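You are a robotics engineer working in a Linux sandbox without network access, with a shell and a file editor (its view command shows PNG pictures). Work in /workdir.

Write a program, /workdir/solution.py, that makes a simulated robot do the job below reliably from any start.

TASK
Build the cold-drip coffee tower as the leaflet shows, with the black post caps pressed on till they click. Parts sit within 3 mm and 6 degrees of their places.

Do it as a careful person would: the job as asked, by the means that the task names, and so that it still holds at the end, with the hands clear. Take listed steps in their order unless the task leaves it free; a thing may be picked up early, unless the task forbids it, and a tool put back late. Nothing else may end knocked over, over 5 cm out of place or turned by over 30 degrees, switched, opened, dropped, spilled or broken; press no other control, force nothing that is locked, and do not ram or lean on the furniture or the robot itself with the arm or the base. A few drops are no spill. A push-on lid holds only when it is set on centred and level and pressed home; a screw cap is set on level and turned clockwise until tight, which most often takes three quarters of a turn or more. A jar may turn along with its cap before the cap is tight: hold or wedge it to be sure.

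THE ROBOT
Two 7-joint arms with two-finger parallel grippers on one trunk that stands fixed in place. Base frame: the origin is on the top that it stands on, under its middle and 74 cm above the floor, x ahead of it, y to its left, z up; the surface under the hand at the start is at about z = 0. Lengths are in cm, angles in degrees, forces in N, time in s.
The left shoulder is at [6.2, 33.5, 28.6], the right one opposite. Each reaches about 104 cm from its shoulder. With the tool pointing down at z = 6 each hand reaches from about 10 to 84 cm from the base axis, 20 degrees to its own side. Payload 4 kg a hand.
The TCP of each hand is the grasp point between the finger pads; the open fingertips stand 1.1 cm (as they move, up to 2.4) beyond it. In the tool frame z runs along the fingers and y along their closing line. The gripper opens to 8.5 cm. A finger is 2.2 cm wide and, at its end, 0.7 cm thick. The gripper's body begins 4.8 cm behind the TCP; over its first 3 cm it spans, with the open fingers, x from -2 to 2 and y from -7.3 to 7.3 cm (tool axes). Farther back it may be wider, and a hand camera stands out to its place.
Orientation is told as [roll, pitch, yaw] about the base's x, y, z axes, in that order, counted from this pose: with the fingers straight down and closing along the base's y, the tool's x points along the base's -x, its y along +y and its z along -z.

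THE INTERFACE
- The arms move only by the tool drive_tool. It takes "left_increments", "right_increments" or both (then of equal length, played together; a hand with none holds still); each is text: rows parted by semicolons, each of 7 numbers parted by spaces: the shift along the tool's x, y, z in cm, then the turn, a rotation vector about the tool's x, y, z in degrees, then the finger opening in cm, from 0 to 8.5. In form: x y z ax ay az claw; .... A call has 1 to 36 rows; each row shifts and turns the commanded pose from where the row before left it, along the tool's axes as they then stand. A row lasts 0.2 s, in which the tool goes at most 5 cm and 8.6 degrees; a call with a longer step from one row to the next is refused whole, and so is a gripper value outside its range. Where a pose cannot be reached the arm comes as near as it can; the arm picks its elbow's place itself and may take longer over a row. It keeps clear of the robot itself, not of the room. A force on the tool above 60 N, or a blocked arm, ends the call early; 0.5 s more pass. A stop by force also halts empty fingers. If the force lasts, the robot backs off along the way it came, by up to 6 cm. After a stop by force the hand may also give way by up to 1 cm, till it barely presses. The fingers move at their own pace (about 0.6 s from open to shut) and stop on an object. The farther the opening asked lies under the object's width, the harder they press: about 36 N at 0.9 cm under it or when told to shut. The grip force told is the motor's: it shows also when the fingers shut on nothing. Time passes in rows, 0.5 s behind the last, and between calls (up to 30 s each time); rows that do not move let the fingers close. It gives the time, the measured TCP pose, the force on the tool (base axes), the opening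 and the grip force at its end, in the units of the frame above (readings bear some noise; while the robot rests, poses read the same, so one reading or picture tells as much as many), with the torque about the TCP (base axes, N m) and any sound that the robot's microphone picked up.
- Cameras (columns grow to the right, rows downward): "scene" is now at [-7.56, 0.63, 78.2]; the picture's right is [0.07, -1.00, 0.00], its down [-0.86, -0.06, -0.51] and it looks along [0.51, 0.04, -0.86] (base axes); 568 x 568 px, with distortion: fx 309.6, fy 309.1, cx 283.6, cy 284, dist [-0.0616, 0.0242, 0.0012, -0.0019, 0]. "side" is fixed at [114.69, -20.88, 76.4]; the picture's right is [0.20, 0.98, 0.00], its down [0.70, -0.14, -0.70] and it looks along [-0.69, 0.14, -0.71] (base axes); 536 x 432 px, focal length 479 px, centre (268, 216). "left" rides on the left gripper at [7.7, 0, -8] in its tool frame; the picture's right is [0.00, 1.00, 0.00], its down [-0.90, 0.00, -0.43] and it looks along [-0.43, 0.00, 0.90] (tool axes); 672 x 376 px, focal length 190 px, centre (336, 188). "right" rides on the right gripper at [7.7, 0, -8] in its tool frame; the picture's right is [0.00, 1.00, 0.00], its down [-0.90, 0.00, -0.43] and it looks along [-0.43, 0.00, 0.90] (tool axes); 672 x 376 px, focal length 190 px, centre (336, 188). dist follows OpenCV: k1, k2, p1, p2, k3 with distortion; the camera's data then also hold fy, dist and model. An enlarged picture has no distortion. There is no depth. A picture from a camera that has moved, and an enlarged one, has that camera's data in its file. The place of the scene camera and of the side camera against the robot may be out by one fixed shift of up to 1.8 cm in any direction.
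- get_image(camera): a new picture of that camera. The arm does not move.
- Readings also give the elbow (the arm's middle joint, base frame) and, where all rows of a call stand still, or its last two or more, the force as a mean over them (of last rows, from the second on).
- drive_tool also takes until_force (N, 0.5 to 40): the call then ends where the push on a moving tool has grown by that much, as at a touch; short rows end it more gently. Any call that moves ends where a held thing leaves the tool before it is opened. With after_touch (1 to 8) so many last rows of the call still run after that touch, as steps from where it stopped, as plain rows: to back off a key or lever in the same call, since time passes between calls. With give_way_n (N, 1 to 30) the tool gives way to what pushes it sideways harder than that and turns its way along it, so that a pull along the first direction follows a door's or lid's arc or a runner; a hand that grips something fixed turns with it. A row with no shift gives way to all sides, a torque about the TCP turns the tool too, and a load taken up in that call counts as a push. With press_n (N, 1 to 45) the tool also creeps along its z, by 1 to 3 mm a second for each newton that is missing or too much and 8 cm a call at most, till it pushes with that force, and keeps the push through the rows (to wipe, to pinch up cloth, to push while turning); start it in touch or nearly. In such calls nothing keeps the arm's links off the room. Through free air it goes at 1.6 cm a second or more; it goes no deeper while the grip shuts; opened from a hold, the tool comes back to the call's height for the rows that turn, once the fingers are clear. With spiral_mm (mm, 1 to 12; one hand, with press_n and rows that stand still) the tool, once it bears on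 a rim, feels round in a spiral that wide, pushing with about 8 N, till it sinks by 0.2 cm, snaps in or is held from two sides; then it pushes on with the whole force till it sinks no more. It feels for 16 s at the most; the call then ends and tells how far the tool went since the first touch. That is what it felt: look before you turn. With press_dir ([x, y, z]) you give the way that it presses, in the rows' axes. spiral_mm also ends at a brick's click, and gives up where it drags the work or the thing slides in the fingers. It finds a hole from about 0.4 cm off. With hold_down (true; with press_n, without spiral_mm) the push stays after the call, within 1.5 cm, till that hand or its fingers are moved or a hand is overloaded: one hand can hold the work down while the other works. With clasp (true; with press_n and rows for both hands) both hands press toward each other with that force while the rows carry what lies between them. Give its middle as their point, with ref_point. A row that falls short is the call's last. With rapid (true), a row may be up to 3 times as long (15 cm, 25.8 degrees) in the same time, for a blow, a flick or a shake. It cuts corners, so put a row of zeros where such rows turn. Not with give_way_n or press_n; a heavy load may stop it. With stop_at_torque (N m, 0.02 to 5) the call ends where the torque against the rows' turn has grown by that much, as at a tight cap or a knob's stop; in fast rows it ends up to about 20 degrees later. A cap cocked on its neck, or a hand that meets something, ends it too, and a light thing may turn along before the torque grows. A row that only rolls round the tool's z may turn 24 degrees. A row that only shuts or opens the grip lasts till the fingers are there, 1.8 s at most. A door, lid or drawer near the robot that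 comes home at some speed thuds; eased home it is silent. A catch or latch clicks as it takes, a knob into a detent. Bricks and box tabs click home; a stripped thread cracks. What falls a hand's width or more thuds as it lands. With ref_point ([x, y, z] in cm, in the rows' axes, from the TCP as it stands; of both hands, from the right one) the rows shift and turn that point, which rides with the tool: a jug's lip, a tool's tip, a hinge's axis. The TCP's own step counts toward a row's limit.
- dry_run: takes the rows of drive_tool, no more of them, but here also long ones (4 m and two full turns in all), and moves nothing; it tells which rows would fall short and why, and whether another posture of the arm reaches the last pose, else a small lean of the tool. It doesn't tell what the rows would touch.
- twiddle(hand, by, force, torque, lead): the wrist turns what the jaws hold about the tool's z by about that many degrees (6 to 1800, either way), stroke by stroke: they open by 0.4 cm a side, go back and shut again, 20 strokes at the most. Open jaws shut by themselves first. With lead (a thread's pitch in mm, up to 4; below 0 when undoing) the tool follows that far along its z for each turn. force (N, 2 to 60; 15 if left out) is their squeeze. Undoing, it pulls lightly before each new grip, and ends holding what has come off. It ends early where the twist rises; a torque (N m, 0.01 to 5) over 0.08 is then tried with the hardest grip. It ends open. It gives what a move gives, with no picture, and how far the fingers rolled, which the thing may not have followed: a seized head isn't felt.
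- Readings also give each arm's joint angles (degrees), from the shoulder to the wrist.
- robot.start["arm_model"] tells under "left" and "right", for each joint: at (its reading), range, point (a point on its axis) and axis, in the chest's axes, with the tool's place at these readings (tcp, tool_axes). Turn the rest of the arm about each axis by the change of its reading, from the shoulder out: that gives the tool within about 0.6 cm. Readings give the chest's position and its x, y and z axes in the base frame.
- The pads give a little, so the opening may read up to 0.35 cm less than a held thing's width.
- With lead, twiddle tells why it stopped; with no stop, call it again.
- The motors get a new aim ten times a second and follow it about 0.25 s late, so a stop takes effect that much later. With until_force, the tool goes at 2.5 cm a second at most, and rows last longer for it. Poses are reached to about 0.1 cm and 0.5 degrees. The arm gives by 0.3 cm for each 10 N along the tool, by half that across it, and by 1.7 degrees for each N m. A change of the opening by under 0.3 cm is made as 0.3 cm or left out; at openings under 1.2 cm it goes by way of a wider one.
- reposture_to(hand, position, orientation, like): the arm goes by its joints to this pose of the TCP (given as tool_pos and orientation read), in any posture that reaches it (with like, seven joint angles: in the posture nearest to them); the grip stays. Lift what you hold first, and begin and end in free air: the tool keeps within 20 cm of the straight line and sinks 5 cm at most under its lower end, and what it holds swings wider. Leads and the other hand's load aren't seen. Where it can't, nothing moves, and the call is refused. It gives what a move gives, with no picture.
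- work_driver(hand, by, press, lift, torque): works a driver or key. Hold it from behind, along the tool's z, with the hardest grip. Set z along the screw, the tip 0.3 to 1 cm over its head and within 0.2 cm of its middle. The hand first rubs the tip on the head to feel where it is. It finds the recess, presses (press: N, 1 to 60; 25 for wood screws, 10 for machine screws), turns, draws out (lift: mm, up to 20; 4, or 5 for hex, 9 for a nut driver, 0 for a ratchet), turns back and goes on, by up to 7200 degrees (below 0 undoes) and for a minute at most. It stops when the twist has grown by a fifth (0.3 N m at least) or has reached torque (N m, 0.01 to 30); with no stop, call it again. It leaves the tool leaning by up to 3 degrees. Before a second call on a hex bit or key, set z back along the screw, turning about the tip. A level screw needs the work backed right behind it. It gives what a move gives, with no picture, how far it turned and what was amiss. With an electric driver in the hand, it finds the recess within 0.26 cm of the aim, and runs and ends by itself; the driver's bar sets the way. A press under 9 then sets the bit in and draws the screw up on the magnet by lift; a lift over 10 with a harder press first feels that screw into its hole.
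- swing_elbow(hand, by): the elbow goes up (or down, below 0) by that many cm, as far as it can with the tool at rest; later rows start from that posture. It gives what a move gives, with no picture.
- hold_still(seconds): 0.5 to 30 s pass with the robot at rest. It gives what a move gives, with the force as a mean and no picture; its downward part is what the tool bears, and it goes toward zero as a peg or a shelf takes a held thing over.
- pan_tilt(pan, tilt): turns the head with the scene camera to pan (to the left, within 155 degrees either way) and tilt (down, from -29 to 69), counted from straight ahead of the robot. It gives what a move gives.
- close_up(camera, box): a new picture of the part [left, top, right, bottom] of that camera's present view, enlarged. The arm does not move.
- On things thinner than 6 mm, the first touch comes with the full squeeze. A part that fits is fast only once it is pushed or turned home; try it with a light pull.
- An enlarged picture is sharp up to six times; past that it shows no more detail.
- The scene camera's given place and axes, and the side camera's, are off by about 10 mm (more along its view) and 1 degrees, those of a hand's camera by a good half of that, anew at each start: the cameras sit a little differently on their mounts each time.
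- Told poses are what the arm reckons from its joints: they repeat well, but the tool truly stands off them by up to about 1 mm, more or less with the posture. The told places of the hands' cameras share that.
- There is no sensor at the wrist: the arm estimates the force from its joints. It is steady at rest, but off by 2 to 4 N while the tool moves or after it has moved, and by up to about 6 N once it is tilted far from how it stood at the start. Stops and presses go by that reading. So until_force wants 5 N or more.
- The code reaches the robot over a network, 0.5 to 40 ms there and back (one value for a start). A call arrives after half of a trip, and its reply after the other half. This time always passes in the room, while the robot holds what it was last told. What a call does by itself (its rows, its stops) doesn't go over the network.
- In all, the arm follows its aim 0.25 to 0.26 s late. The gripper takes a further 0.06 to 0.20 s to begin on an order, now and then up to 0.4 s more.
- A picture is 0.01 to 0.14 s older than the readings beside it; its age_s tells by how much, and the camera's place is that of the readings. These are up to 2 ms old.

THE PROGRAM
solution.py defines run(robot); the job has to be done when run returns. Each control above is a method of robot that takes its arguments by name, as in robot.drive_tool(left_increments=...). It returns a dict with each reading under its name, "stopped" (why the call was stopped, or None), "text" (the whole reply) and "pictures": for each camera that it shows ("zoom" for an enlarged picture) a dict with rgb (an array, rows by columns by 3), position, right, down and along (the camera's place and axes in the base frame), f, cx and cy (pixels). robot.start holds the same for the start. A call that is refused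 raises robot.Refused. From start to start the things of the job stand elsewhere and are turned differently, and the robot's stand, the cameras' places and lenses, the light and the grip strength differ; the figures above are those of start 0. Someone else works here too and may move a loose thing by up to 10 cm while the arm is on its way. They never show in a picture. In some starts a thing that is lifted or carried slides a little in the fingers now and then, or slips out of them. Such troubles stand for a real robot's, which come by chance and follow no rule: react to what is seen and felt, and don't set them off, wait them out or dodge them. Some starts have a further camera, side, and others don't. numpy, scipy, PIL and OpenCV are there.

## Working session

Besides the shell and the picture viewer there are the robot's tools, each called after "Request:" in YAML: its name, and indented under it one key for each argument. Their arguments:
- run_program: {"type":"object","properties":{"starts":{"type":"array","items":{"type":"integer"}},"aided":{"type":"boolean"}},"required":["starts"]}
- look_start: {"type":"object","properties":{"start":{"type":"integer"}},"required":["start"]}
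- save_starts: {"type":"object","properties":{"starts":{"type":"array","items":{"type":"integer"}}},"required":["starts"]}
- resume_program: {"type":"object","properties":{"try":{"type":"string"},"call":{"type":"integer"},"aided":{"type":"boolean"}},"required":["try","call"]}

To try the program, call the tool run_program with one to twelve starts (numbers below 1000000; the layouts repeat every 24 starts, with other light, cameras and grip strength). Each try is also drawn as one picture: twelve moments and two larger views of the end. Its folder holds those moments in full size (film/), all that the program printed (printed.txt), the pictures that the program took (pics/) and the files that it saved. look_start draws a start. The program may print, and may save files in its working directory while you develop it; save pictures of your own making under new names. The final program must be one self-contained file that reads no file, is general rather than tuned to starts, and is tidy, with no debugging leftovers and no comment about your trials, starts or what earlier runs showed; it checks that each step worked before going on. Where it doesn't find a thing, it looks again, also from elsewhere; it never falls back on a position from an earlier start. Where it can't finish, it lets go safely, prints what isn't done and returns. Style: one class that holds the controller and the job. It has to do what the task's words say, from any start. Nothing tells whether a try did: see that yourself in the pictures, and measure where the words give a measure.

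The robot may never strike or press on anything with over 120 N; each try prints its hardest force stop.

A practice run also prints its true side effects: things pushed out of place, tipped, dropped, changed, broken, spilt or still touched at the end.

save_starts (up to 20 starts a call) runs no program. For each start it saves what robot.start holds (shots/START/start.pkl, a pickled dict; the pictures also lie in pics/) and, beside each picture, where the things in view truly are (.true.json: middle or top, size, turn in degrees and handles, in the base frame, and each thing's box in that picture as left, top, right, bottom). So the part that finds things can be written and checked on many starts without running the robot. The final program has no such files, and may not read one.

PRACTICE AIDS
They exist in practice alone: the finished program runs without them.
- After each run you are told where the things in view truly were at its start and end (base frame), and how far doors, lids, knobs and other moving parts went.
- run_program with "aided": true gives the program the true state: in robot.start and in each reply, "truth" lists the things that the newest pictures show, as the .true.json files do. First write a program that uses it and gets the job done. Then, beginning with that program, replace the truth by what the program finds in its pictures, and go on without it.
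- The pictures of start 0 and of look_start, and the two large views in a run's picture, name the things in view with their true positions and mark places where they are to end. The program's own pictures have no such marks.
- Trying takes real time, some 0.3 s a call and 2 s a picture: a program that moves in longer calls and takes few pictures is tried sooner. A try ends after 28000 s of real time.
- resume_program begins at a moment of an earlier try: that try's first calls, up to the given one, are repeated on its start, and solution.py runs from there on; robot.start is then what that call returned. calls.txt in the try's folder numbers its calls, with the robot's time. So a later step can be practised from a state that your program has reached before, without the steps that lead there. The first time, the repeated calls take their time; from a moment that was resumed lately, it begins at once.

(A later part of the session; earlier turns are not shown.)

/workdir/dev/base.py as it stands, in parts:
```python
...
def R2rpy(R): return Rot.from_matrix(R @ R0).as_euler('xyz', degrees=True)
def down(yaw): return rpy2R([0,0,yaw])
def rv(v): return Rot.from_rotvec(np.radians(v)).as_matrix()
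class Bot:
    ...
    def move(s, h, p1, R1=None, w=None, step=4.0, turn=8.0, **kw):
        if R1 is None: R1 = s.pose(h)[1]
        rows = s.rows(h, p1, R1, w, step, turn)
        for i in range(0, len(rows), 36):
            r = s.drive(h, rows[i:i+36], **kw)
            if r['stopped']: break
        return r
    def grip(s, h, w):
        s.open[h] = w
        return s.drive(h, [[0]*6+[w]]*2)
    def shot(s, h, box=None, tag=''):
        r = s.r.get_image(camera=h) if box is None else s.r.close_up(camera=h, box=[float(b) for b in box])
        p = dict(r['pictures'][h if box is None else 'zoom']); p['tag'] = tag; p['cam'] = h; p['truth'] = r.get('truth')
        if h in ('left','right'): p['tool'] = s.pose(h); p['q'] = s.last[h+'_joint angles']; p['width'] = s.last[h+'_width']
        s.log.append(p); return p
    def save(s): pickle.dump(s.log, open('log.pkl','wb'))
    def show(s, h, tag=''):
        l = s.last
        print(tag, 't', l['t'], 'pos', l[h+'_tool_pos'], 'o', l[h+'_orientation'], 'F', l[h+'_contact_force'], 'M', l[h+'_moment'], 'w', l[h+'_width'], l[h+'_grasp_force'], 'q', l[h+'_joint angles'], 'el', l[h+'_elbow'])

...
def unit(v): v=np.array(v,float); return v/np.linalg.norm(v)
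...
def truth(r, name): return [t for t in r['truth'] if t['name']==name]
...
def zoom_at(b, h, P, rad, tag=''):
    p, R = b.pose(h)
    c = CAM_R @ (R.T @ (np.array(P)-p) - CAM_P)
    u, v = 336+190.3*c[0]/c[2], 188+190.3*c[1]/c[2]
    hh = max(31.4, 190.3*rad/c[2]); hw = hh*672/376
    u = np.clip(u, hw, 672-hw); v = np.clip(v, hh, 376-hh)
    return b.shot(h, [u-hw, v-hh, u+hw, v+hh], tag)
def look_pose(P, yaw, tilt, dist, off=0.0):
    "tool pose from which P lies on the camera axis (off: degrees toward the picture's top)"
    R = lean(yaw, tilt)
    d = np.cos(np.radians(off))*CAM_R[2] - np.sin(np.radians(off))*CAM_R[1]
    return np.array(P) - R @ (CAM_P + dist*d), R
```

```bash
cd /workdir; cat runs/007*/printed.txt | cut -c1-200 | head -24; cat > dev/sheet.py <<'EOF'
import sys,pickle
from PIL import Image, ImageDraw
def sheet(ims,out,cols=3,scale=1.0,labels=None):
    ims=[Image.fromarray(i) if not isinstance(i,Image.Image) else i for i in ims]
    w=int(max(i.width for i in ims)*scale);h=int(max(i.height for i in ims)*scale)
    rows=(len(ims)+cols-1)//cols
    W=Image.new('RGB',(w*cols,h*rows))
    for k,i in enumerate(ims):
        W.paste(i.resize((int(i.width*scale),int(i.height*scale)),Image.LANCZOS),((k%cols)*w,(k//cols)*h))
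        if labels: ImageDraw.Draw(W).text(((k%cols)*w+3,(k//cols)*h+3),str(labels[k]),fill=(255,255,0))
    W.save(out)
if __name__=='__main__':
    L=pickle.load(open(sys.argv[1],'rb'))
    idx=eval(sys.argv[4]) if len(sys.argv)>4 else range(len(L))
    idx=list(idx)
    sheet([L[i]['rgb'] for i in idx],'/workdir/pics/m1.png',int(sys.argv[2]),float(sys.argv[3]),[f"{i} {L[i].get('tag','')}" for i in idx])
EOF
python3 dev/sheet.py runs/007_start17/log.pkl 3 0.9 "[0,1,3,20,21,23,40,41,42,44,45,46,47]"
```

```text
 t 10.7 pos [47.56, -31.94, 30.65] o [-0.5, -0.1, 59.4] F [-1.0, -1.2, -0.2] M [0.31, -0.35, -0.24] w 8.51 0.1 q [139.6, -65.1, 59.6, 90.6, 62.0, 117.0, 175.6] el [35.39, -56.91, 46.79]
 t 13.2 pos [44.38, -17.81, 24.39] o [-0.2, -0.4, 85.2] F [0.0, -0.9, -1.3] M [0.29, 0.06, -0.19] w 8.51 0.2 q [160.7, -74.7, 57.9, 99.0, 67.6, 117.4, 175.5] el [44.51, -45.61, 40.19]
 t 15.6 pos [42.6, -3.9, 18.23] o [-0.3, -0.2, 88.9] F [-1.2, 0.7, -1.3] M [-0.2, -0.25, -0.25] w 8.51 0.0 q [175.3, -67.8, 80.9, 95.1, 67.2, 96.3, 175.3] el [44.68, -35.11, 45.1]
 t 17.3 pos [42.56, -4.0, 18.21] o [-0.3, -0.3, 89.7] F [-0.5, -0.4, -2.5] M [0.02, -0.1, -0.19] w 8.51 0.1 q [175.4, -69.0, 79.4, 95.4, 68.2, 97.6, 175.4] el [45.0, -35.09, 44.3]
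 t 22.8 pos [43.39, -6.1, 16.16] o [0.2, 0.1, -69.9] F [-0.9, 0.3, 0.4] M [0.11, -0.12, -0.23] w 8.51 0.1 q [172.7, -49.7, 106.5, 98.2, 50.3, 72.0, 31.9] el [37.61, -35.69, 56.29]
 t 25.1 pos [44.34, -5.55, 15.21] o [-4.0, -3.8, -92.2] F [-1.4, 0.2, 0.6] M [0.04, -0.08, -0.31] w 8.51 0.1 q [175.3, -66.6, 90.7, 90.4, 62.8, 93.1, 2.2] el [44.3, -34.9, 45.91]
 t 28.6 pos [40.95, -3.72, 11.82] o [2.9, 12.6, -153.7] F [-0.1, -0.1, 0.0] M [0.32, 0.18, -0.11] w 8.51 0.1 q [175.4, -64.6, 90.5, 114.2, 79.9, 80.6, -83.6] el [43.69, -34.79, 47.22]
 t 30.9 pos [42.95, -2.98, 24.29] o [-0.3, 1.3, -177.8] F [-0.5, -0.2, -2.8] M [0.03, 0.05, -0.4] w 8.51 0.0 q [175.5, -52.6, 91.2, 88.2, 53.8, 89.6, -81.1] el [39.0, -34.4, 54.59]
 t 32.6 pos [43.03, -2.88, 24.27] o [-0.3, 1.3, -177.8] F [-1.6, -0.1, -2.5] M [0.0, -0.16, -0.45] w 8.51 0.1 q [175.6, -52.7, 91.3, 88.0, 53.9, 89.7, -81.0] el [39.11, -34.29, 54.6]
 t 35.2 pos [48.76, -8.2, 12.83] o [-0.2, -20.0, 140.1] F [-0.2, 1.5, -0.1] M [0.05, 0.0, 0.03] w 8.51 0.1 q [162.7, -67.5, 100.1, 84.6, 46.7, 78.3, -100.5] el [43.28, -43.31, 45.31]
 t 40.2 pos [50.98, -40.93, 17.35] o [0.2, 10.3, -179.6] F [1.6, 1.3, -1.7] M [-0.24, 0.18, -0.04] w 8.51 0.1 q [119.9, -65.1, 80.3, 108.5, 71.5, 84.3, -50.7] el [25.79, -65.31, 46.79]
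 t 42.7 pos [62.6, -40.92, 12.95] o [0.0, -20.1, 179.8] F [-0.8, 1.7, -0.2] M [-0.13, -0.09, 0.04] w 8.51 0.2 q [154.1, -76.0, 100.0, 42.3, 67.4, 113.0, -17.2] el [43.21, -49.6, 39.3]
 t 45.5 pos [48.28, -30.52, 17.28] o [-0.1, 9.8, 179.7] F [-0.6, 0.8, -1.9] M [0.1, -0.2, -0.33] w 8.51 0.1 q [130.7, -56.1, 85.6, 114.1, 66.1, 75.9, -65.3] el [29.39, -58.49, 52.59]
 t 48.0 pos [60.02, -30.45, 13.04] o [0.3, -19.6, -179.8] F [-1.0, -0.3, -1.0] M [0.03, -0.2, -0.14] w 8.51 0.0 q [158.1, -72.6, 103.0, 54.9, 58.3, 106.7, -32.1] el [43.59, -46.71, 41.7]
 t 51.5 pos [57.18, -37.38, 14.7] o [0.0, -36.9, -179.9] F [-2.5, -1.3, -0.8] M [0.42, -0.11, -0.43] w 8.51 0.2 q [173.0, -67.6, 174.2, 32.2, 8.1, 117.1, 4.4] el [44.8, -35.89, 44.7]
 t 56.1 pos [39.4, 14.06, 16.91] o [0.1, 0.0, 180.0] F [-0.6, 0.8, -1.6] M [-0.02, -0.08, 0.04] w 8.51 0.0 q [31.3, 19.9, 2.5, 110.3, -1.2, 49.8, -28.0] el [18.5, 25.99, 68.08]
 t 58.5 pos [52.54, 13.95, 15.64] o [-0.3, -30.0, -180.0] F [-1.1, 0.6, 0.6] M [-0.1, -0.12, -0.08] w 8.51 0.1 q [17.5, 56.2, 1.2, 51.5, -9.1, 101.3, -16.0] el [39.51, 23.0, 52.0]
 t 61.0 pos [43.01, 25.46, 16.63] o [0.0, 0.0, -180.0] F [-0.2, -2.1, -0.3] M [0.45, -0.09, 0.01] w 8.51 0.1 q [14.3, 19.4, 3.9, 111.6, -1.8, 49.0, -9.5] el [19.71, 30.02, 68.21]
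 t 63.5 pos [56.13, 25.52, 15.44] o [0.2, -29.9, -179.9] F [-1.0, -0.4, -0.3] M [0.04, -0.06, -0.06] w 8.51 0.0 q [7.6, 58.1, 3.7, 47.7, -5.9, 104.1, -4.8] el [41.48, 28.8, 50.81]
 t 65.8 pos [49.86, 16.03, 16.53] o [0.0, -0.4, 179.7] F [-1.8, 1.0, -1.6] M [-0.07, -0.37, 0.02] w 8.51 0.1 q [25.4, 30.0, 6.8, 93.9, -4.2, 56.6, -17.0] el [25.28, 24.38, 65.0]
 t 69.3 pos [61.8, 16.16, 15.47] o [0.4, -26.1, -179.8] F [-0.7, -0.1, -0.8] M [0.13, 0.01, -0.16] w 8.51 0.0 q [11.4, 72.6, -17.3, 14.9, 8.2, 118.0, -18.4] el [45.38, 25.6, 41.41]
 t 72.2 pos [54.46, 24.96, 15.18] o [0.1, 0.0, -179.8] F [0.2, -0.6, -0.1] M [0.21, 0.01, -0.14] w 8.51 0.1 q [-7.8, 36.5, -27.4, 90.1, 18.7, 58.0, -25.3] el [30.49, 37.0, 62.61]
 t 75.3 pos [64.92, 24.95, 14.22] o [0.1, -23.6, -179.9] F [-1.5, 1.8, -0.8] M [-0.17, -0.1, 0.1] w 8.51 0.0 q [4.7, 74.6, -19.2, 11.7, 14.6, 117.7, -9.7] el [46.39, 30.29, 40.0]
 t 80.0 pos [50.53, 42.86, 16.08] o [-0.1, 0.0, 179.9] F [-1.3, -0.9, 0.0] M [0.32, -0.25, 0.04] w 8.51 0.0 q [-28.0, 30.9, -23.0, 96.7, 14.3, 55.3, -0.2] el [24.6, 43.6, 64.79]
```

View /workdir/pics/m1.png

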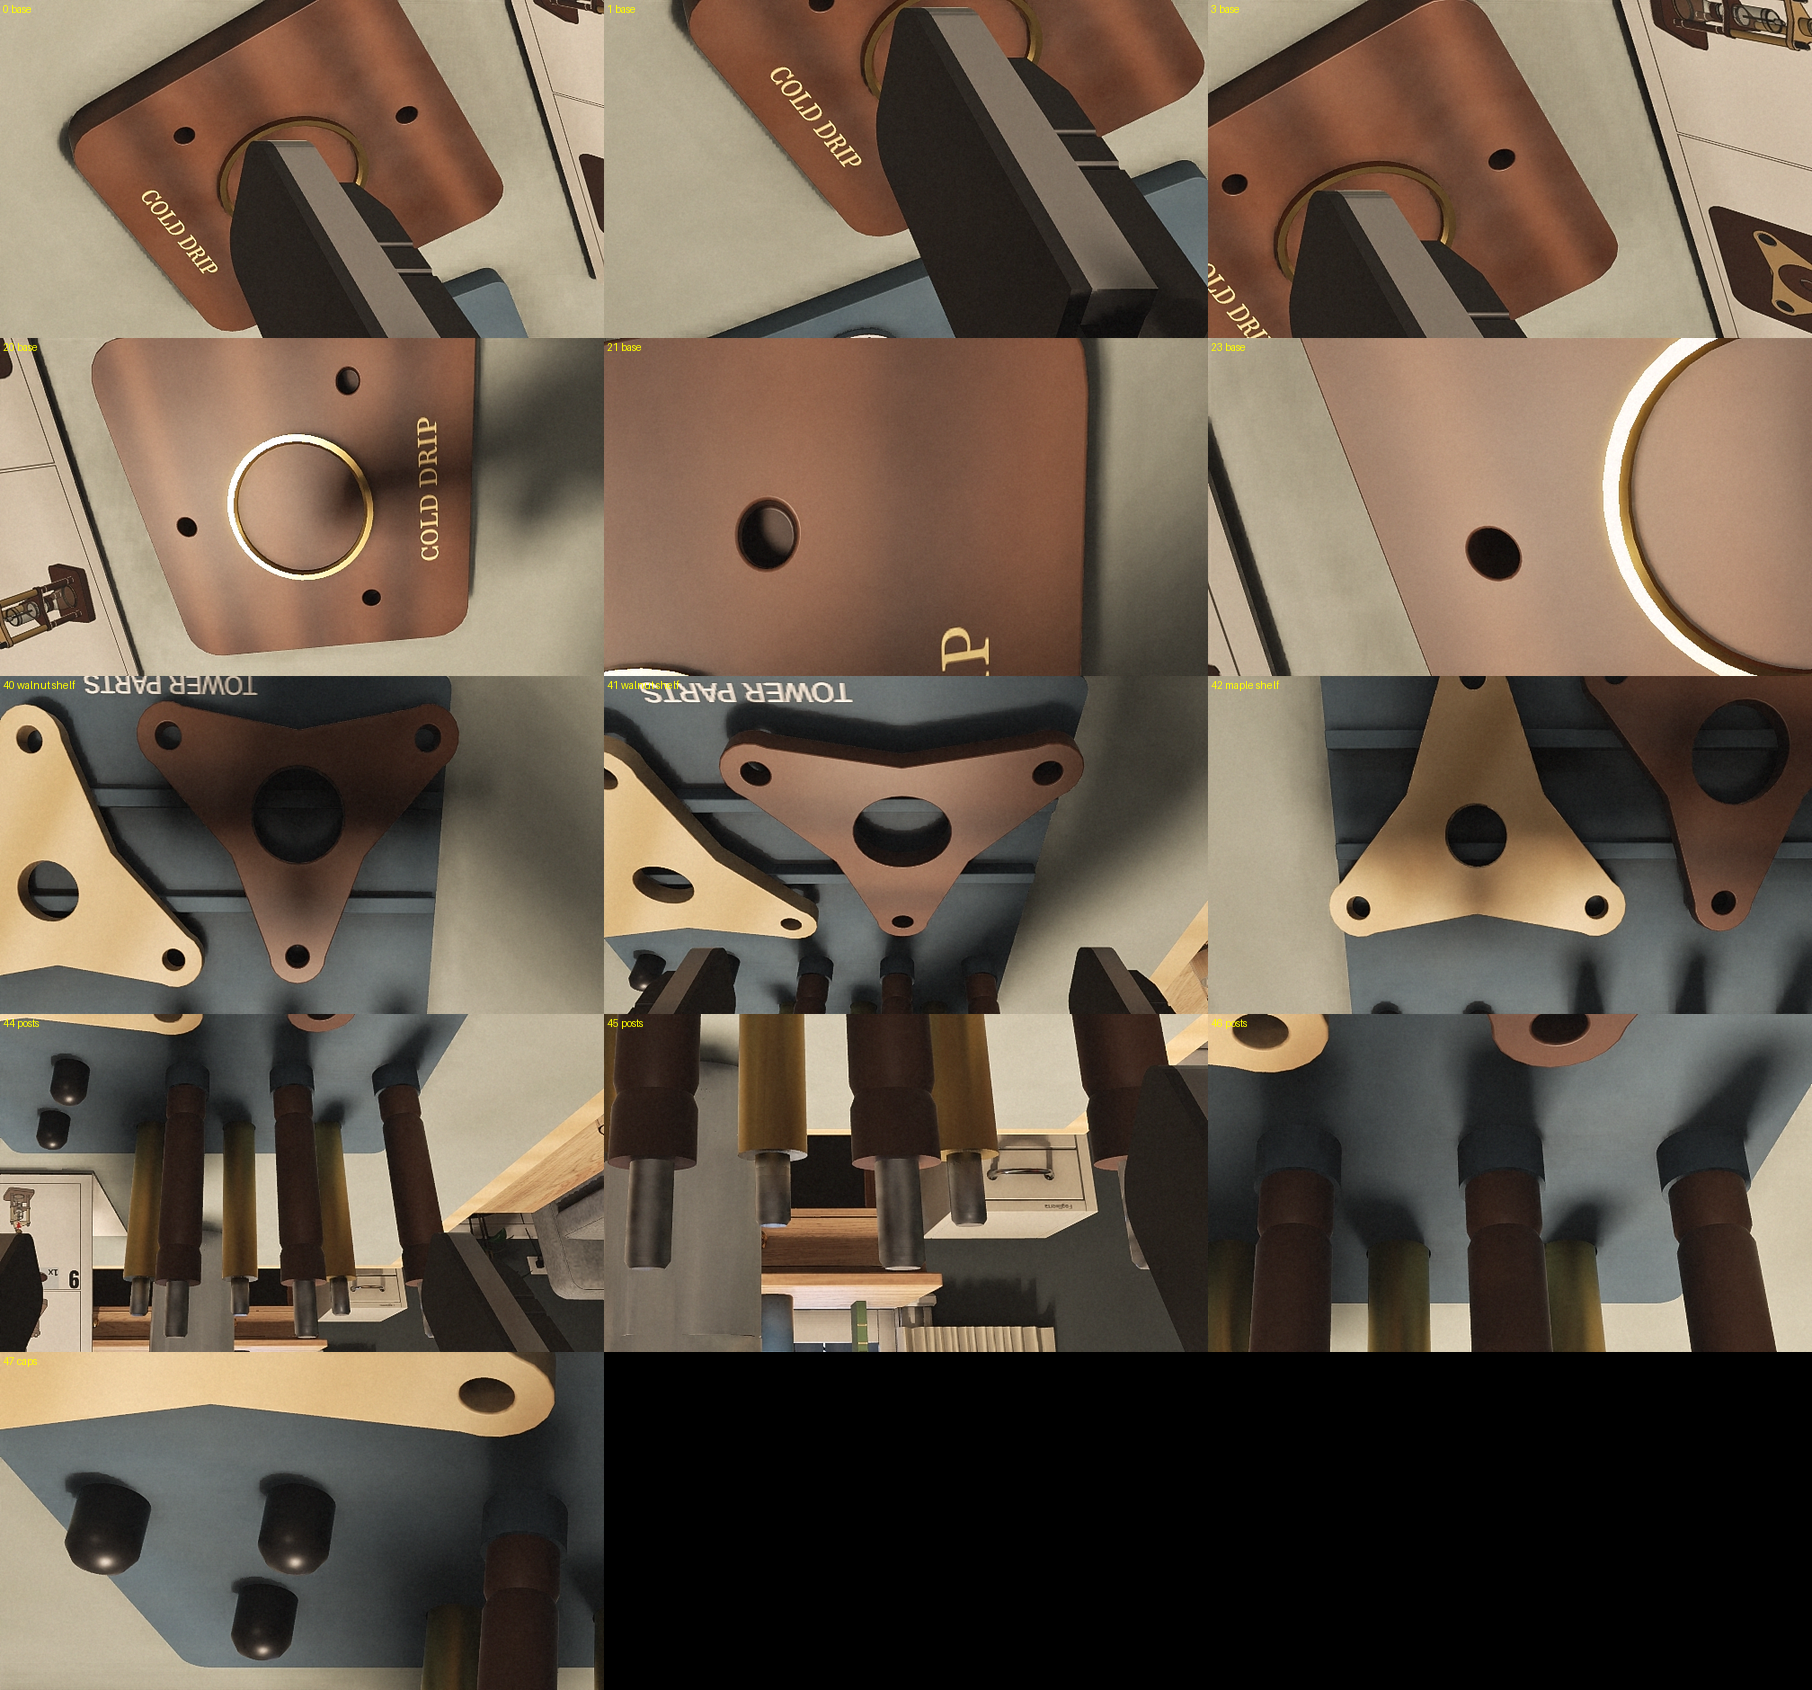

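```bash
cd /workdir; python3 dev/sheet.py runs/007_start17/log.pkl 3 0.95 "range(48,60)"
```

```text
(no output)
```

View /workdir/pics/m1.png

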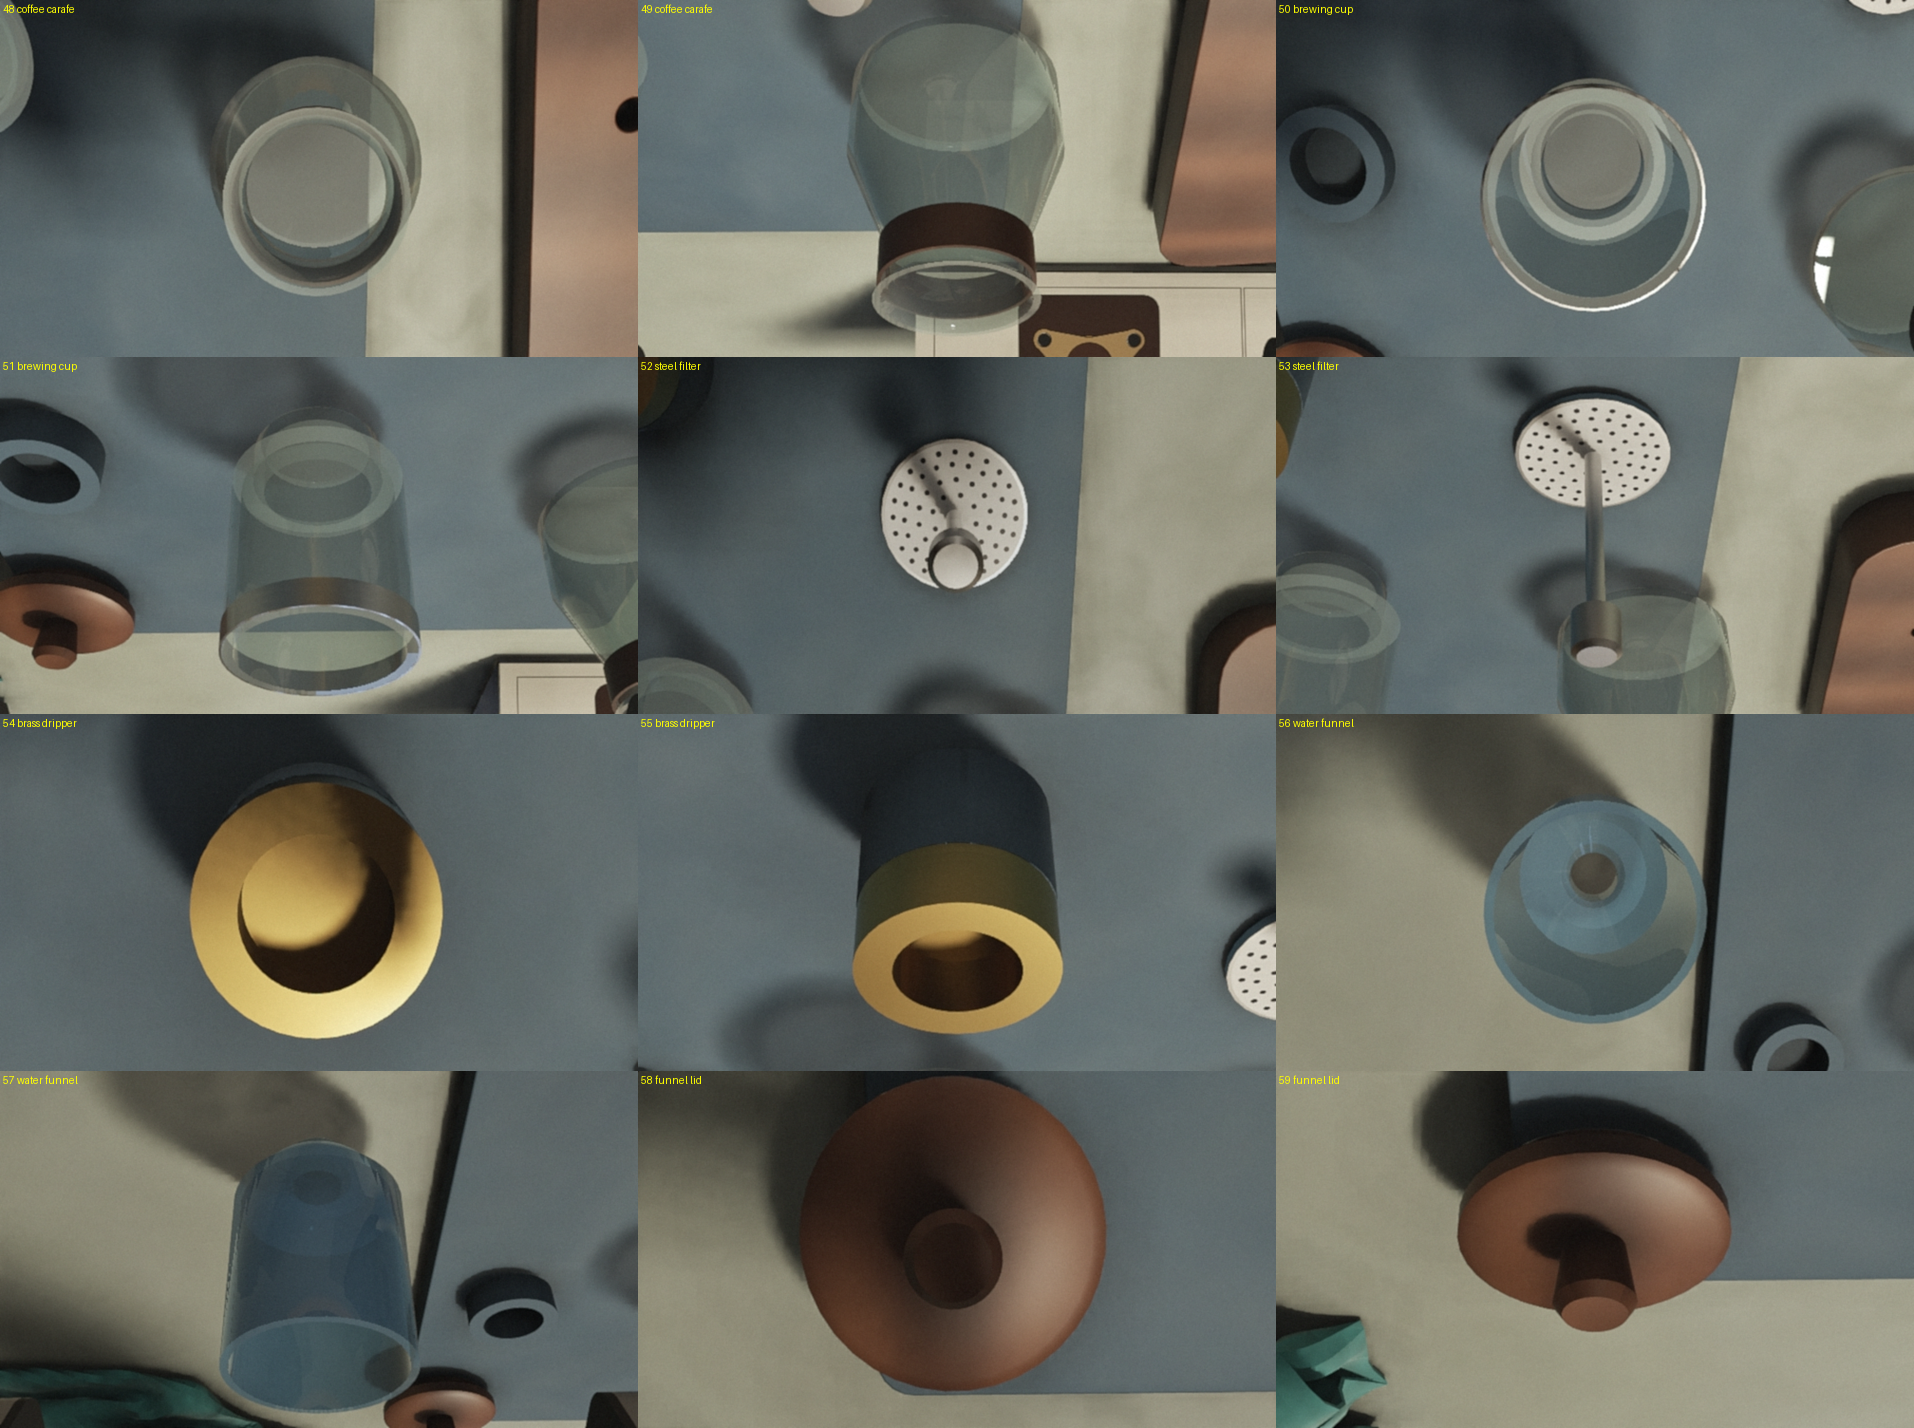

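```bash
cd /workdir && cat >> dev/base.py <<'EOF'

class Kin:
    def __init__(s, start, h):
        m = start['arm_model'][h]; c = np.array(start['chest position'])
        s.at = np.array(m['at']); s.rng = np.array(m['range']); s.pt = np.array(m['point'])+c; s.ax = np.array([unit(a) for a in m['axis']])
        s.tcp = np.array(m['tcp'])+c; s.R = Rot.from_matrix(np.array(m['tool_axes']).T).as_matrix(); s.h=h
    def fk(s, q):
        R = np.eye(3); t = np.zeros(3); pts=[]; axs=[]
        for i in range(7):
            pts.append(R@s.pt[i]+t); axs.append(R@s.ax[i])
            Ri = rv(s.ax[i]*(q[i]-s.at[i]))
            t = R@(s.pt[i]-Ri@s.pt[i])+t; R = R@Ri
        return R@s.tcp+t, R@s.R, np.array(pts), np.array(axs)
    def ik(s, p, R, q0, fix=2):
        q = np.array(q0,float); free=[i for i in range(7) if i!=fix]
        for it in range(100):
            p0,Ra,pts,axs = s.fk(q)
            e = np.r_[(p-p0)/30, Rot.from_matrix(R@Ra.T).as_rotvec()]
            if np.linalg.norm(e)<1e-4: return q
            J = np.vstack([np.cross(axs,p0-pts).T/30, axs.T])[:,free]
            dq = np.linalg.solve(J.T@J+1e-4*np.eye(6), J.T@e); dq*=min(1,0.4/np.abs(dq).max())
            q[free]+=np.degrees(dq)
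        return None
    def posture(s,p,R):
        w = np.array(p)-R[:,2]*31; az=np.degrees(np.arctan2(w[1]-s.pt[0][1], w[0]-s.pt[0][0]))
        best=None
        for q5,q6 in ((0,60),(90,60),(-90,60),(170,60)):
            q=s.ik(np.array(p,float),R,[az*s.ax[0][2],30,0,90,q5,q6,0])
            if q is None: continue
            q=(q+180)%360-180
            m=np.min(np.minimum(q-s.rng[:,0],s.rng[:,1]-q))
            if best is None or m>best[0]+1: best=(m,q)
        return best
def repost(b,h,p,R):
    k=Kin(b.r.start,h); m,q=k.posture(p,R)
    b.last=b.r.reposture_to(hand=h,position=[float(x) for x in p],orientation=[float(x) for x in R2rpy(R)],like=[float(x) for x in q])
    b.show(h,'repost %.0f %s'%(m,np.round(q)))
EOF
cat > solution.py <<'EOF'
import sys; sys.path.insert(0,'/workdir/dev')
from base import *
def run(robot):
    b = Bot(robot); S=robot.start
    for h,y in (('left',33),('right',-33)):
        try:
            repost(b,h,[48,y,36],down(180))
        except robot.Refused as e: print(h,'refused',e)
    print(b.last['text'][-400:])
EOF
python3 -c "
import sys; sys.path.insert(0,'dev')
from base import *
s=pickle.load(open('shots/17/start.pkl','rb'))
for h,y in (('left',33),('right',-33)):
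    k=Kin(s,h); print(k.fk(np.zeros(7))); print(k.posture([48,y,36],down(180)))
"
```

```text
(array([  6.00258516,  32.87088976, 133.0385314 ]), array([[-9.99999981e-01,  1.47503799e-04,  1.25766165e-04],
       [-1.47498818e-04, -9.99999988e-01,  3.96088818e-05],
       [ 1.25772006e-04,  3.95903307e-05,  9.99999991e-01]]), array([[  6.01      ,  33.        ,  15.75      ],
       [  6.00688935,  33.53487412,  28.58      ],
       [  6.00834453,  34.17778351,  49.62556403],
       [  6.01211196,  33.53949125,  70.65964753],
       [  6.01486762,  32.8963285 ,  91.50138772],
       [  6.01198548,  32.88541535, 102.0884729 ],
       [  6.0065255 ,  32.86877793, 118.8385145 ]]), array([[ 0.00000000e+00,  0.00000000e+00, -1.00000000e+00],
       [-4.40973884e-05,  9.99999999e-01,  0.00000000e+00],
       [ 3.65577284e-05,  7.54840657e-05,  9.99999996e-01],
       [-6.22906491e-05,  9.99999998e-01, -1.39340923e-05],
       [ 4.70449771e-05, -2.29119391e-06,  9.99999999e-01],
       [-1.00815061e-04,  9.99999994e-01, -3.95812438e-05],
       [ 1.26611134e-04,  3.98040061e-05,  9.99999991e-01]]))
(np.float64(31.28254770546613), array([-1.75059986e-01,  1.46364321e+01,  0.00000000e+00,  7.96388473e+01,
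       -1.80779409e-03,  8.57174523e+01,  1.77557697e-01]))
(array([  6.0063973 , -32.85915815, 133.04653181]), array([[-9.99999988e-01,  1.11031917e-04, -1.10591078e-04],
       [-1.11025625e-04, -9.99999992e-01, -5.69002889e-05],
       [-1.10597395e-04, -5.68880097e-05,  9.99999992e-01]]), array([[  6.01      , -33.        ,  15.75      ],
       [  6.01591517, -33.53708939,  28.58      ],
       [  6.00875929, -34.17408173,  49.62559074],
       [  6.0114826 , -33.53272822,  70.66149477],
       [  6.00465951, -32.88992997,  91.50307973],
       [  6.01268643, -32.86844336, 102.09650571],
       [  6.00928332, -32.85976204, 118.83651804]]), array([[ 0.00000000e+00,  0.00000000e+00,  1.00000000e+00],
       [-9.54320536e-06,  1.00000000e+00,  0.00000000e+00],
       [ 4.25019189e-05,  4.34090852e-05, -9.99999998e-01],
       [-7.76567325e-05,  9.99999996e-01, -3.34604523e-05],
       [ 1.12328924e-04,  1.68734302e-06, -9.99999994e-01],
       [-1.00041578e-04,  9.99999993e-01,  5.58642569e-05],
       [ 1.10636003e-04,  5.75752926e-05, -9.99999992e-01]]))
(np.float64(31.271247675463712), array([-1.96830473e-01,  1.46425317e+01,  0.00000000e+00,  7.96349905e+01,
       -3.03727658e-05,  8.57287523e+01,  1.97854636e-01]))
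```

Request:
run_program:
  starts: [17,4,22,0]
  aided: true

```text
start 17: the program ran to its end; ended at 15 s after 2 calls; force stops 0; side effects: none; picture: runs/008_start17/film.png
truly, at the start (base frame, cm): coffee tower base middle [42.2, -2.7, 1.3], turned 96.0 degrees; walnut post middle [44.5, -46.0, 7.8], turned 90.0 degrees; brass post middle [38.0, -43.3, 6.6], turned 90.0 degrees; walnut post middle [44.5, -40.5, 7.8], turned 90.0 degrees; brass post middle [38.0, -37.8, 6.6], turned 90.0 degrees; walnut post middle [44.5, -35.0, 7.8], turned 90.0 degrees; brass post middle [38.0, -32.3, 6.6], turned 90.0 degrees; walnut shelf middle [56.8, -40.9, 2.5], turned 90.0 degrees; maple shelf middle [54.2, -30.5, 2.5], turned 150.0 degrees; coffee carafe middle [43.4, 14.0, 5.2], turned -155.0 degrees; brewing cup middle [47.0, 25.5, 5.0], turned 90.0 degrees; steel filter middle [53.8, 16.0, 4.8], turned 74.0 degrees; brass dripper middle [58.5, 25.0, 3.5], turned 90.0 degrees; water funnel middle [54.5, 42.8, 4.4], turned 86.0 degrees; funnel lid middle [37.5, 36.3, 2.8], turned -4.0 degrees; post cap middle [45.0, -29.0, 2.3], turned 0.0 degrees
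truly, at the end (base frame, cm): coffee tower base middle [42.2, -2.7, 1.3], turned 96.0 degrees; walnut post middle [44.5, -46.0, 7.8], turned 90.0 degrees; brass post middle [38.0, -43.3, 6.6], turned 90.0 degrees; walnut post middle [44.5, -40.5, 7.8], turned 90.0 degrees; brass post middle [38.0, -37.8, 6.6], turned 90.0 degrees; walnut post middle [44.5, -35.0, 7.8], turned 90.0 degrees; brass post middle [38.0, -32.3, 6.6], turned 90.0 degrees; walnut shelf middle [56.8, -40.9, 2.5], turned 90.0 degrees; maple shelf middle [54.2, -30.5, 2.5], turned 150.0 degrees; coffee carafe middle [43.4, 14.0, 5.2], turned -155.0 degrees; brewing cup middle [47.0, 25.5, 5.0], turned 90.0 degrees; steel filter middle [53.8, 16.0, 4.8], turned 74.0 degrees; brass dripper middle [58.5, 25.0, 3.5], turned 90.0 degrees; water funnel middle [54.5, 42.8, 4.4], turned 86.0 degrees; funnel lid middle [37.5, 36.3, 2.8], turned -4.0 degrees; post cap middle [45.0, -29.0, 2.3], turned 0.0 degrees
repost 31 [-0. 15.  0. 80. -0. 86.  0.] t 7.8 pos [48.02, 32.99, 35.99] o [-0.1, -0.1, -179.9] F [-2.2, -1.8, -1.6] M [0.38, -0.58, -0.03] w 8.51 0.0 q [1.1, 14.7, 1.7, 79.5, -0.4, 85.9, 0.4] el [16.69, 33.29, 69.3]
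repost 31 [-0. 15.  0. 80. -0. 86.  0.] t 15.5 pos [47.99, -33.04, 35.96] o [0.0, 0.1, -179.8] F [-2.2, -0.9, -0.2] M [0.15, -0.38, -0.26] w 8.51 0.0 q [1.1, 14.6, 1.8, 79.8, -0.4, 85.6, 0.8] el [16.6, -33.28, 69.3]
: [47.99, -33.04, 35.96]
right_orientation: [0.0, 0.1, -179.8]
right_contact_force: [-2.2, -0.9, -0.2]
right_moment: [0.15, -0.38, -0.26]
right_width: 8.51
right_grasp_force: 0.0
right_joint angles: [1.1, 14.6, 1.8, 79.8, -0.4, 85.6, 0.8]
right_elbow: [16.6, -33.28, 69.3]
chest position: [0.01, 0.0, 28.58]
chest axes: [[1.0, 0.0, 0.0], [0.0, 1.0, 0.0], [0.0, 0.0, 1.0]]
head pan, tilt: [-0.1, 47.9]

start 4: the program ran to its end; ended at 15 s after 2 calls; force stops 0; side effects: none; picture: runs/008_start4/film.png
truly, at the start (base frame, cm): coffee tower base middle [45.9, -8.0, 1.3], turned 114.0 degrees; walnut post middle [44.5, -46.0, 7.8], turned 90.0 degrees; brass post middle [38.0, -43.3, 6.6], turned 90.0 degrees; walnut post middle [44.5, -40.5, 7.8], turned 90.0 degrees; brass post middle [38.0, -37.8, 6.6], turned 90.0 degrees; walnut post middle [44.5, -35.0, 7.8], turned 90.0 degrees; brass post middle [38.0, -32.3, 6.6], turned 90.0 degrees; walnut shelf middle [56.8, -40.9, 2.5], turned 90.0 degrees; maple shelf middle [54.2, -30.5, 2.5], turned 150.0 degrees; coffee carafe middle [54.7, 16.5, 5.2], turned -88.0 degrees; brewing cup middle [47.0, 27.3, 5.0], turned 86.0 degrees; steel filter middle [39.4, 18.7, 4.8], turned 88.0 degrees; brass dripper middle [58.4, 26.0, 3.5], turned 86.0 degrees; water funnel middle [50.6, 37.0, 5.6], turned -101.0 degrees; funnel lid middle [66.4, 34.8, 2.5], turned -67.0 degrees; post cap middle [45.0, -29.0, 2.3], turned 0.0 degrees
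truly, at the end (base frame, cm): coffee tower base middle [45.9, -8.0, 1.3], turned 114.0 degrees; walnut post middle [44.5, -46.0, 7.8], turned 90.0 degrees; brass post middle [38.0, -43.3, 6.6], turned 90.0 degrees; walnut post middle [44.5, -40.5, 7.8], turned 90.0 degrees; brass post middle [38.0, -37.8, 6.6], turned 90.0 degrees; walnut post middle [44.5, -35.0, 7.8], turned 90.0 degrees; brass post middle [38.0, -32.3, 6.6], turned 90.0 degrees; walnut shelf middle [56.8, -40.9, 2.5], turned 90.0 degrees; maple shelf middle [54.2, -30.5, 2.5], turned 150.0 degrees; coffee carafe middle [54.7, 16.5, 5.2], turned -88.0 degrees; brewing cup middle [47.0, 27.3, 5.0], turned 86.0 degrees; steel filter middle [39.4, 18.7, 4.8], turned 88.0 degrees; brass dripper middle [58.4, 26.0, 3.5], turned 86.0 degrees; water funnel middle [50.6, 37.0, 5.6], turned -101.0 degrees; funnel lid middle [66.4, 34.8, 2.5], turned -67.0 degrees; post cap middle [45.0, -29.0, 2.3], turned 0.0 degrees
repost 31 [-0. 15.  0. 80. -0. 86.  0.] t 7.8 pos [48.0, 32.98, 36.01] o [-0.1, -0.1, -179.8] F [1.4, 0.8, -1.4] M [-0.25, 0.12, -0.2] w 8.53 0.0 q [0.5, 14.7, 0.8, 79.4, -0.1, 85.9, 0.1] el [16.71, 33.39, 69.28]
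repost 31 [-0. 15.  0. 80.  0. 86.  0.] t 15.3 pos [48.06, -33.01, 36.03] o [0.0, 0.1, 179.9] F [0.8, -0.2, -0.6] M [-0.02, 0.09, 0.03] w 8.53 0.0 q [-2.1, 14.7, -2.6, 79.5, 0.7, 85.7, -0.5] el [16.61, -33.89, 69.3]
48.06, -33.01, 36.03]
right_orientation: [0.0, 0.1, 179.9]
right_contact_force: [0.8, -0.2, -0.6]
right_moment: [-0.02, 0.09, 0.03]
right_width: 8.53
right_grasp_force: 0.0
right_joint angles: [-2.1, 14.7, -2.6, 79.5, 0.7, 85.7, -0.5]
right_elbow: [16.61, -33.89, 69.3]
chest position: [-0.01, -0.01, 28.57]
chest axes: [[1.0, 0.0, 0.0], [0.0, 1.0, 0.0], [0.0, 0.0, 1.0]]
head pan, tilt: [-2.4, 59.6]

start 22: the program ran to its end; ended at 15 s after 2 calls; force stops 0; side effects: none; picture: runs/008_start22/film.png
truly, at the start (base frame, cm): coffee tower base middle [43.1, -8.3, 1.3], turned 89.0 degrees; walnut post middle [44.5, -46.0, 7.8], turned 90.0 degrees; brass post middle [38.0, -43.3, 6.6], turned 90.0 degrees; walnut post middle [44.5, -40.5, 7.8], turned 90.0 degrees; brass post middle [38.0, -37.8, 6.6], turned 90.0 degrees; walnut post middle [44.5, -35.0, 7.8], turned 90.0 degrees; brass post middle [38.0, -32.3, 6.6], turned 90.0 degrees; walnut shelf middle [56.8, -40.9, 2.5], turned 90.0 degrees; maple shelf middle [54.2, -30.5, 2.5], turned 150.0 degrees; coffee carafe middle [43.4, 16.7, 5.2], turned 68.0 degrees; brewing cup middle [47.0, 25.5, 5.0], turned 90.0 degrees; steel filter middle [56.4, 13.2, 4.8], turned -172.0 degrees; brass dripper middle [45.3, 8.1, 2.0], turned -68.0 degrees; water funnel middle [51.0, 34.1, 5.6], turned 87.0 degrees; funnel lid middle [47.8, 42.9, 1.6], turned 110.0 degrees; post cap middle [45.0, -29.0, 2.3], turned 0.0 degrees
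truly, at the end (base frame, cm): coffee tower base middle [43.1, -8.3, 1.3], turned 89.0 degrees; walnut post middle [44.5, -46.0, 7.8], turned 90.0 degrees; brass post middle [38.0, -43.3, 6.6], turned 90.0 degrees; walnut post middle [44.5, -40.5, 7.8], turned 90.0 degrees; brass post middle [38.0, -37.8, 6.6], turned 90.0 degrees; walnut post middle [44.5, -35.0, 7.8], turned 90.0 degrees; brass post middle [38.0, -32.3, 6.6], turned 90.0 degrees; walnut shelf middle [56.8, -40.9, 2.5], turned 90.0 degrees; maple shelf middle [54.2, -30.5, 2.5], turned 150.0 degrees; coffee carafe middle [43.4, 16.7, 5.2], turned 68.0 degrees; brewing cup middle [47.0, 25.5, 5.0], turned 90.0 degrees; steel filter middle [56.4, 13.2, 4.8], turned -172.0 degrees; brass dripper middle [45.3, 8.1, 2.0], turned -68.0 degrees; water funnel middle [51.0, 34.1, 5.6], turned 87.0 degrees; funnel lid middle [47.8, 42.9, 1.6], turned 110.0 degrees; post cap middle [45.0, -29.0, 2.3], turned 0.0 degrees
repost 31 [-0. 15.  0. 80.  0. 86.  0.] t 7.8 pos [48.01, 33.01, 35.98] o [0.0, 0.0, -179.9] F [-0.2, 0.2, 0.3] M [0.01, -0.08, 0.04] w 8.53 0.0 q [0.9, 14.6, 1.6, 79.6, -0.4, 85.7, 0.6] el [16.71, 33.4, 69.31]
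repost 31 [-0. 15.  0. 80. -0. 86.  0.] t 14.6 pos [48.02, -32.97, 36.06] o [0.2, 0.1, 180.0] F [0.5, -1.2, 0.4] M [0.29, -0.09, 0.05] w 8.53 0.0 q [-1.8, 14.7, -2.5, 79.4, 0.8, 85.8, -0.7] el [16.69, -33.89, 69.3]
s: [48.02, -32.97, 36.06]
right_orientation: [0.2, 0.1, 180.0]
right_contact_force: [0.5, -1.2, 0.4]
right_moment: [0.29, -0.09, 0.05]
right_width: 8.53
right_grasp_force: 0.0
right_joint angles: [-1.8, 14.7, -2.5, 79.4, 0.8, 85.8, -0.7]
right_elbow: [16.69, -33.89, 69.3]
chest position: [0.0, 0.02, 28.57]
chest axes: [[1.0, 0.0, 0.0], [0.0, 1.0, 0.0], [0.0, 0.0, 1.0]]
head pan, tilt: [-3.4, 55.8]

start 0: the program ran to its end; ended at 16 s after 2 calls; force stops 0; side effects: none; picture: runs/008_start0/film.png
truly, at the start (base frame, cm): coffee tower base middle [40.2, -8.0, 1.3], turned 129.0 degrees; walnut post middle [71.1, -36.4, 7.8], turned 135.0 degrees; brass post middle [64.6, -39.1, 6.6], turned 135.0 degrees; walnut post middle [67.2, -32.5, 7.8], turned 135.0 degrees; brass post middle [60.7, -35.2, 6.6], turned 135.0 degrees; walnut post middle [63.3, -28.7, 7.8], turned 135.0 degrees; brass post middle [56.8, -31.3, 6.6], turned 135.0 degrees; walnut shelf middle [76.2, -24.1, 2.5], turned 135.0 degrees; maple shelf middle [67.0, -18.6, 2.5], turned -165.0 degrees; coffee carafe middle [27.9, 9.7, 5.2], turned -56.0 degrees; brewing cup middle [22.2, 19.1, 5.0], turned 139.0 degrees; steel filter middle [44.8, 11.2, 3.6], turned -170.0 degrees; brass dripper middle [22.2, 3.4, 3.2], turned -180.0 degrees; water funnel middle [12.6, 13.8, 5.6], turned -171.0 degrees; funnel lid middle [23.6, 38.8, 2.8], turned 110.0 degrees; post cap middle [59.4, -24.1, 2.3], turned 45.0 degrees
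truly, at the end (base frame, cm): coffee tower base middle [40.2, -8.0, 1.3], turned 129.0 degrees; walnut post middle [71.1, -36.4, 7.8], turned 135.0 degrees; brass post middle [64.6, -39.1, 6.6], turned 135.0 degrees; walnut post middle [67.2, -32.5, 7.8], turned 135.0 degrees; brass post middle [60.7, -35.2, 6.6], turned 135.0 degrees; walnut post middle [63.3, -28.7, 7.8], turned 135.0 degrees; brass post middle [56.8, -31.3, 6.6], turned 135.0 degrees; walnut shelf middle [76.2, -24.1, 2.5], turned 135.0 degrees; maple shelf middle [67.0, -18.6, 2.5], turned -165.0 degrees; coffee carafe middle [27.9, 9.7, 5.2], turned -56.0 degrees; brewing cup middle [22.2, 19.1, 5.0], turned 139.0 degrees; steel filter middle [44.8, 11.2, 3.6], turned -170.0 degrees; brass dripper middle [22.2, 3.4, 3.2], turned -180.0 degrees; water funnel middle [12.6, 13.8, 5.6], turned -171.0 degrees; funnel lid middle [23.6, 38.8, 2.8], turned 110.0 degrees; post cap middle [59.4, -24.1, 2.3], turned 45.0 degrees
repost 31 [-0. 15.  0. 80. -0. 86.  0.] t 7.9 pos [47.96, 33.0, 35.98] o [-0.2, -0.1, -179.9] F [0.7, -2.7, -1.0] M [0.6, 0.02, -0.04] w 8.5 0.1 q [1.3, 14.6, 1.9, 79.7, -0.3, 85.7, 0.4] el [16.71, 33.3, 69.32]
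repost 31 [-0. 15.  0. 80. -0. 86.  0.] t 15.9 pos [47.99, -32.98, 36.01] o [0.2, 0.0, -179.9] F [0.6, -1.2, 0.7] M [0.12, 0.09, -0.04] w 8.5 0.1 q [0.7, 14.6, 1.0, 79.6, 0.0, 85.8, 0.3] el [16.72, -33.41, 69.29]
pos: [47.99, -32.98, 36.01]
right_orientation: [0.2, 0.0, -179.9]
right_contact_force: [0.6, -1.2, 0.7]
right_moment: [0.12, 0.09, -0.04]
right_width: 8.5
right_grasp_force: 0.1
right_joint angles: [0.7, 14.6, 1.0, 79.6, 0.0, 85.8, 0.3]
right_elbow: [16.72, -33.41, 69.29]
chest position: [-0.0, -0.0, 28.58]
chest axes: [[1.0, 0.0, 0.0], [0.0, 1.0, 0.0], [0.0, 0.0, 1.0]]
head pan, tilt: [4.3, 59.1]
```

```bash
cd /workdir && cat > solution.py <<'EOF'
import sys; sys.path.insert(0,'/workdir/dev')
from base import *
def run(robot):
    b = Bot(robot); S=robot.start
    T = lambda n,i=0: np.array(truth(S,n)[i]['centre'])
    home={'left':[48,33,36],'right':[48,-33,36]}
    for h in home: repost(b,h,home[h],down(180))
    B = T('coffee tower base')+[0,0,1.3]
    for h,az in (('left',-45),('right',45)):
        for yaw,tilt,dist,off in [(0,0,24,15),(-70,0,24,15),(70,0,24,15),(-120,0,28,15),(120,0,28,15),(0,20,24,0),(0,-15,22,10),(0,0,34,10)]:
            y=180+az+yaw
            p,R = look_pose(B,y,tilt,dist,off)
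            if abs(yaw)>100: b.move(h,[*B[:2],30],down(180+az))
            b.move(h,p,R); b.grip(h,8.5)
            zoom_at(b,h,B,8,'base')
        b.move(h,home[h],down(180))
    def show(h,P,z,wo,name,yaw=180,rad=5,dz=0):
        o='right' if h=='left' else 'left'; s=1 if h=='left' else -1
        b.move(h,[P[0],P[1],28],down(yaw),w=wo); b.move(h,[P[0],P[1],z+3]); b.move(h,[P[0],P[1],z],step=1); b.grip(h,0); b.show(h,name)
        b.move(h,[P[0],P[1],z+3],step=1); b.move(h,[P[0],P[1],30]); b.shot(h,None,name+' own')
        b.move(h,[50,s*8,32],down(180+s*-90+0)); b.grip(h,0)
        C=np.array([50,s*8,32+P[2]-z+dz])
        zoom_at(b,h,C,rad,name+' own')
        for tilt in (64.3,80):
            p,R=look_pose(C,180-s*90,tilt,22,0); b.move(o,p,R); b.grip(o,8.5); zoom_at(b,o,C,rad,name)
            if rad>6: zoom_at(b,o,C+[0,0,4],2,name); zoom_at(b,o,C-[0,0,4],2,name)
        b.move(o,[48,-s*33,36],down(180))
        b.move(h,[P[0],P[1],30],down(yaw)); b.move(h,[P[0],P[1],z+3]); b.move(h,[P[0],P[1],z+0.05],step=0.5,until_force=10); b.grip(h,wo); b.move(h,[P[0],P[1],30])
    show('left',T('coffee carafe'),9.6,7,'carafe')
    show('left',T('brewing cup'),9.5,8,'cup')
    show('left',T('steel filter'),9.6,4,'filter')
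    show('left',T('brass dripper'),6.6,6,'dripper',rad=3)
    show('left',T('water funnel'),9.2,8.5,'funnel')
    show('left',T('funnel lid'),5.5,4,'lid',rad=3)
    b.move('left',home['left'],down(180))
    show('right',T('post cap'),4.4,3.2,'cap',rad=2)
    show('right',T('walnut post',2),12.5,3.5,'wpost',yaw=270,rad=7)
    show('right',T('brass post',2),11,3.5,'bpost',yaw=180,rad=7)
    b.save()
EOF
```

```text
(no output)
```

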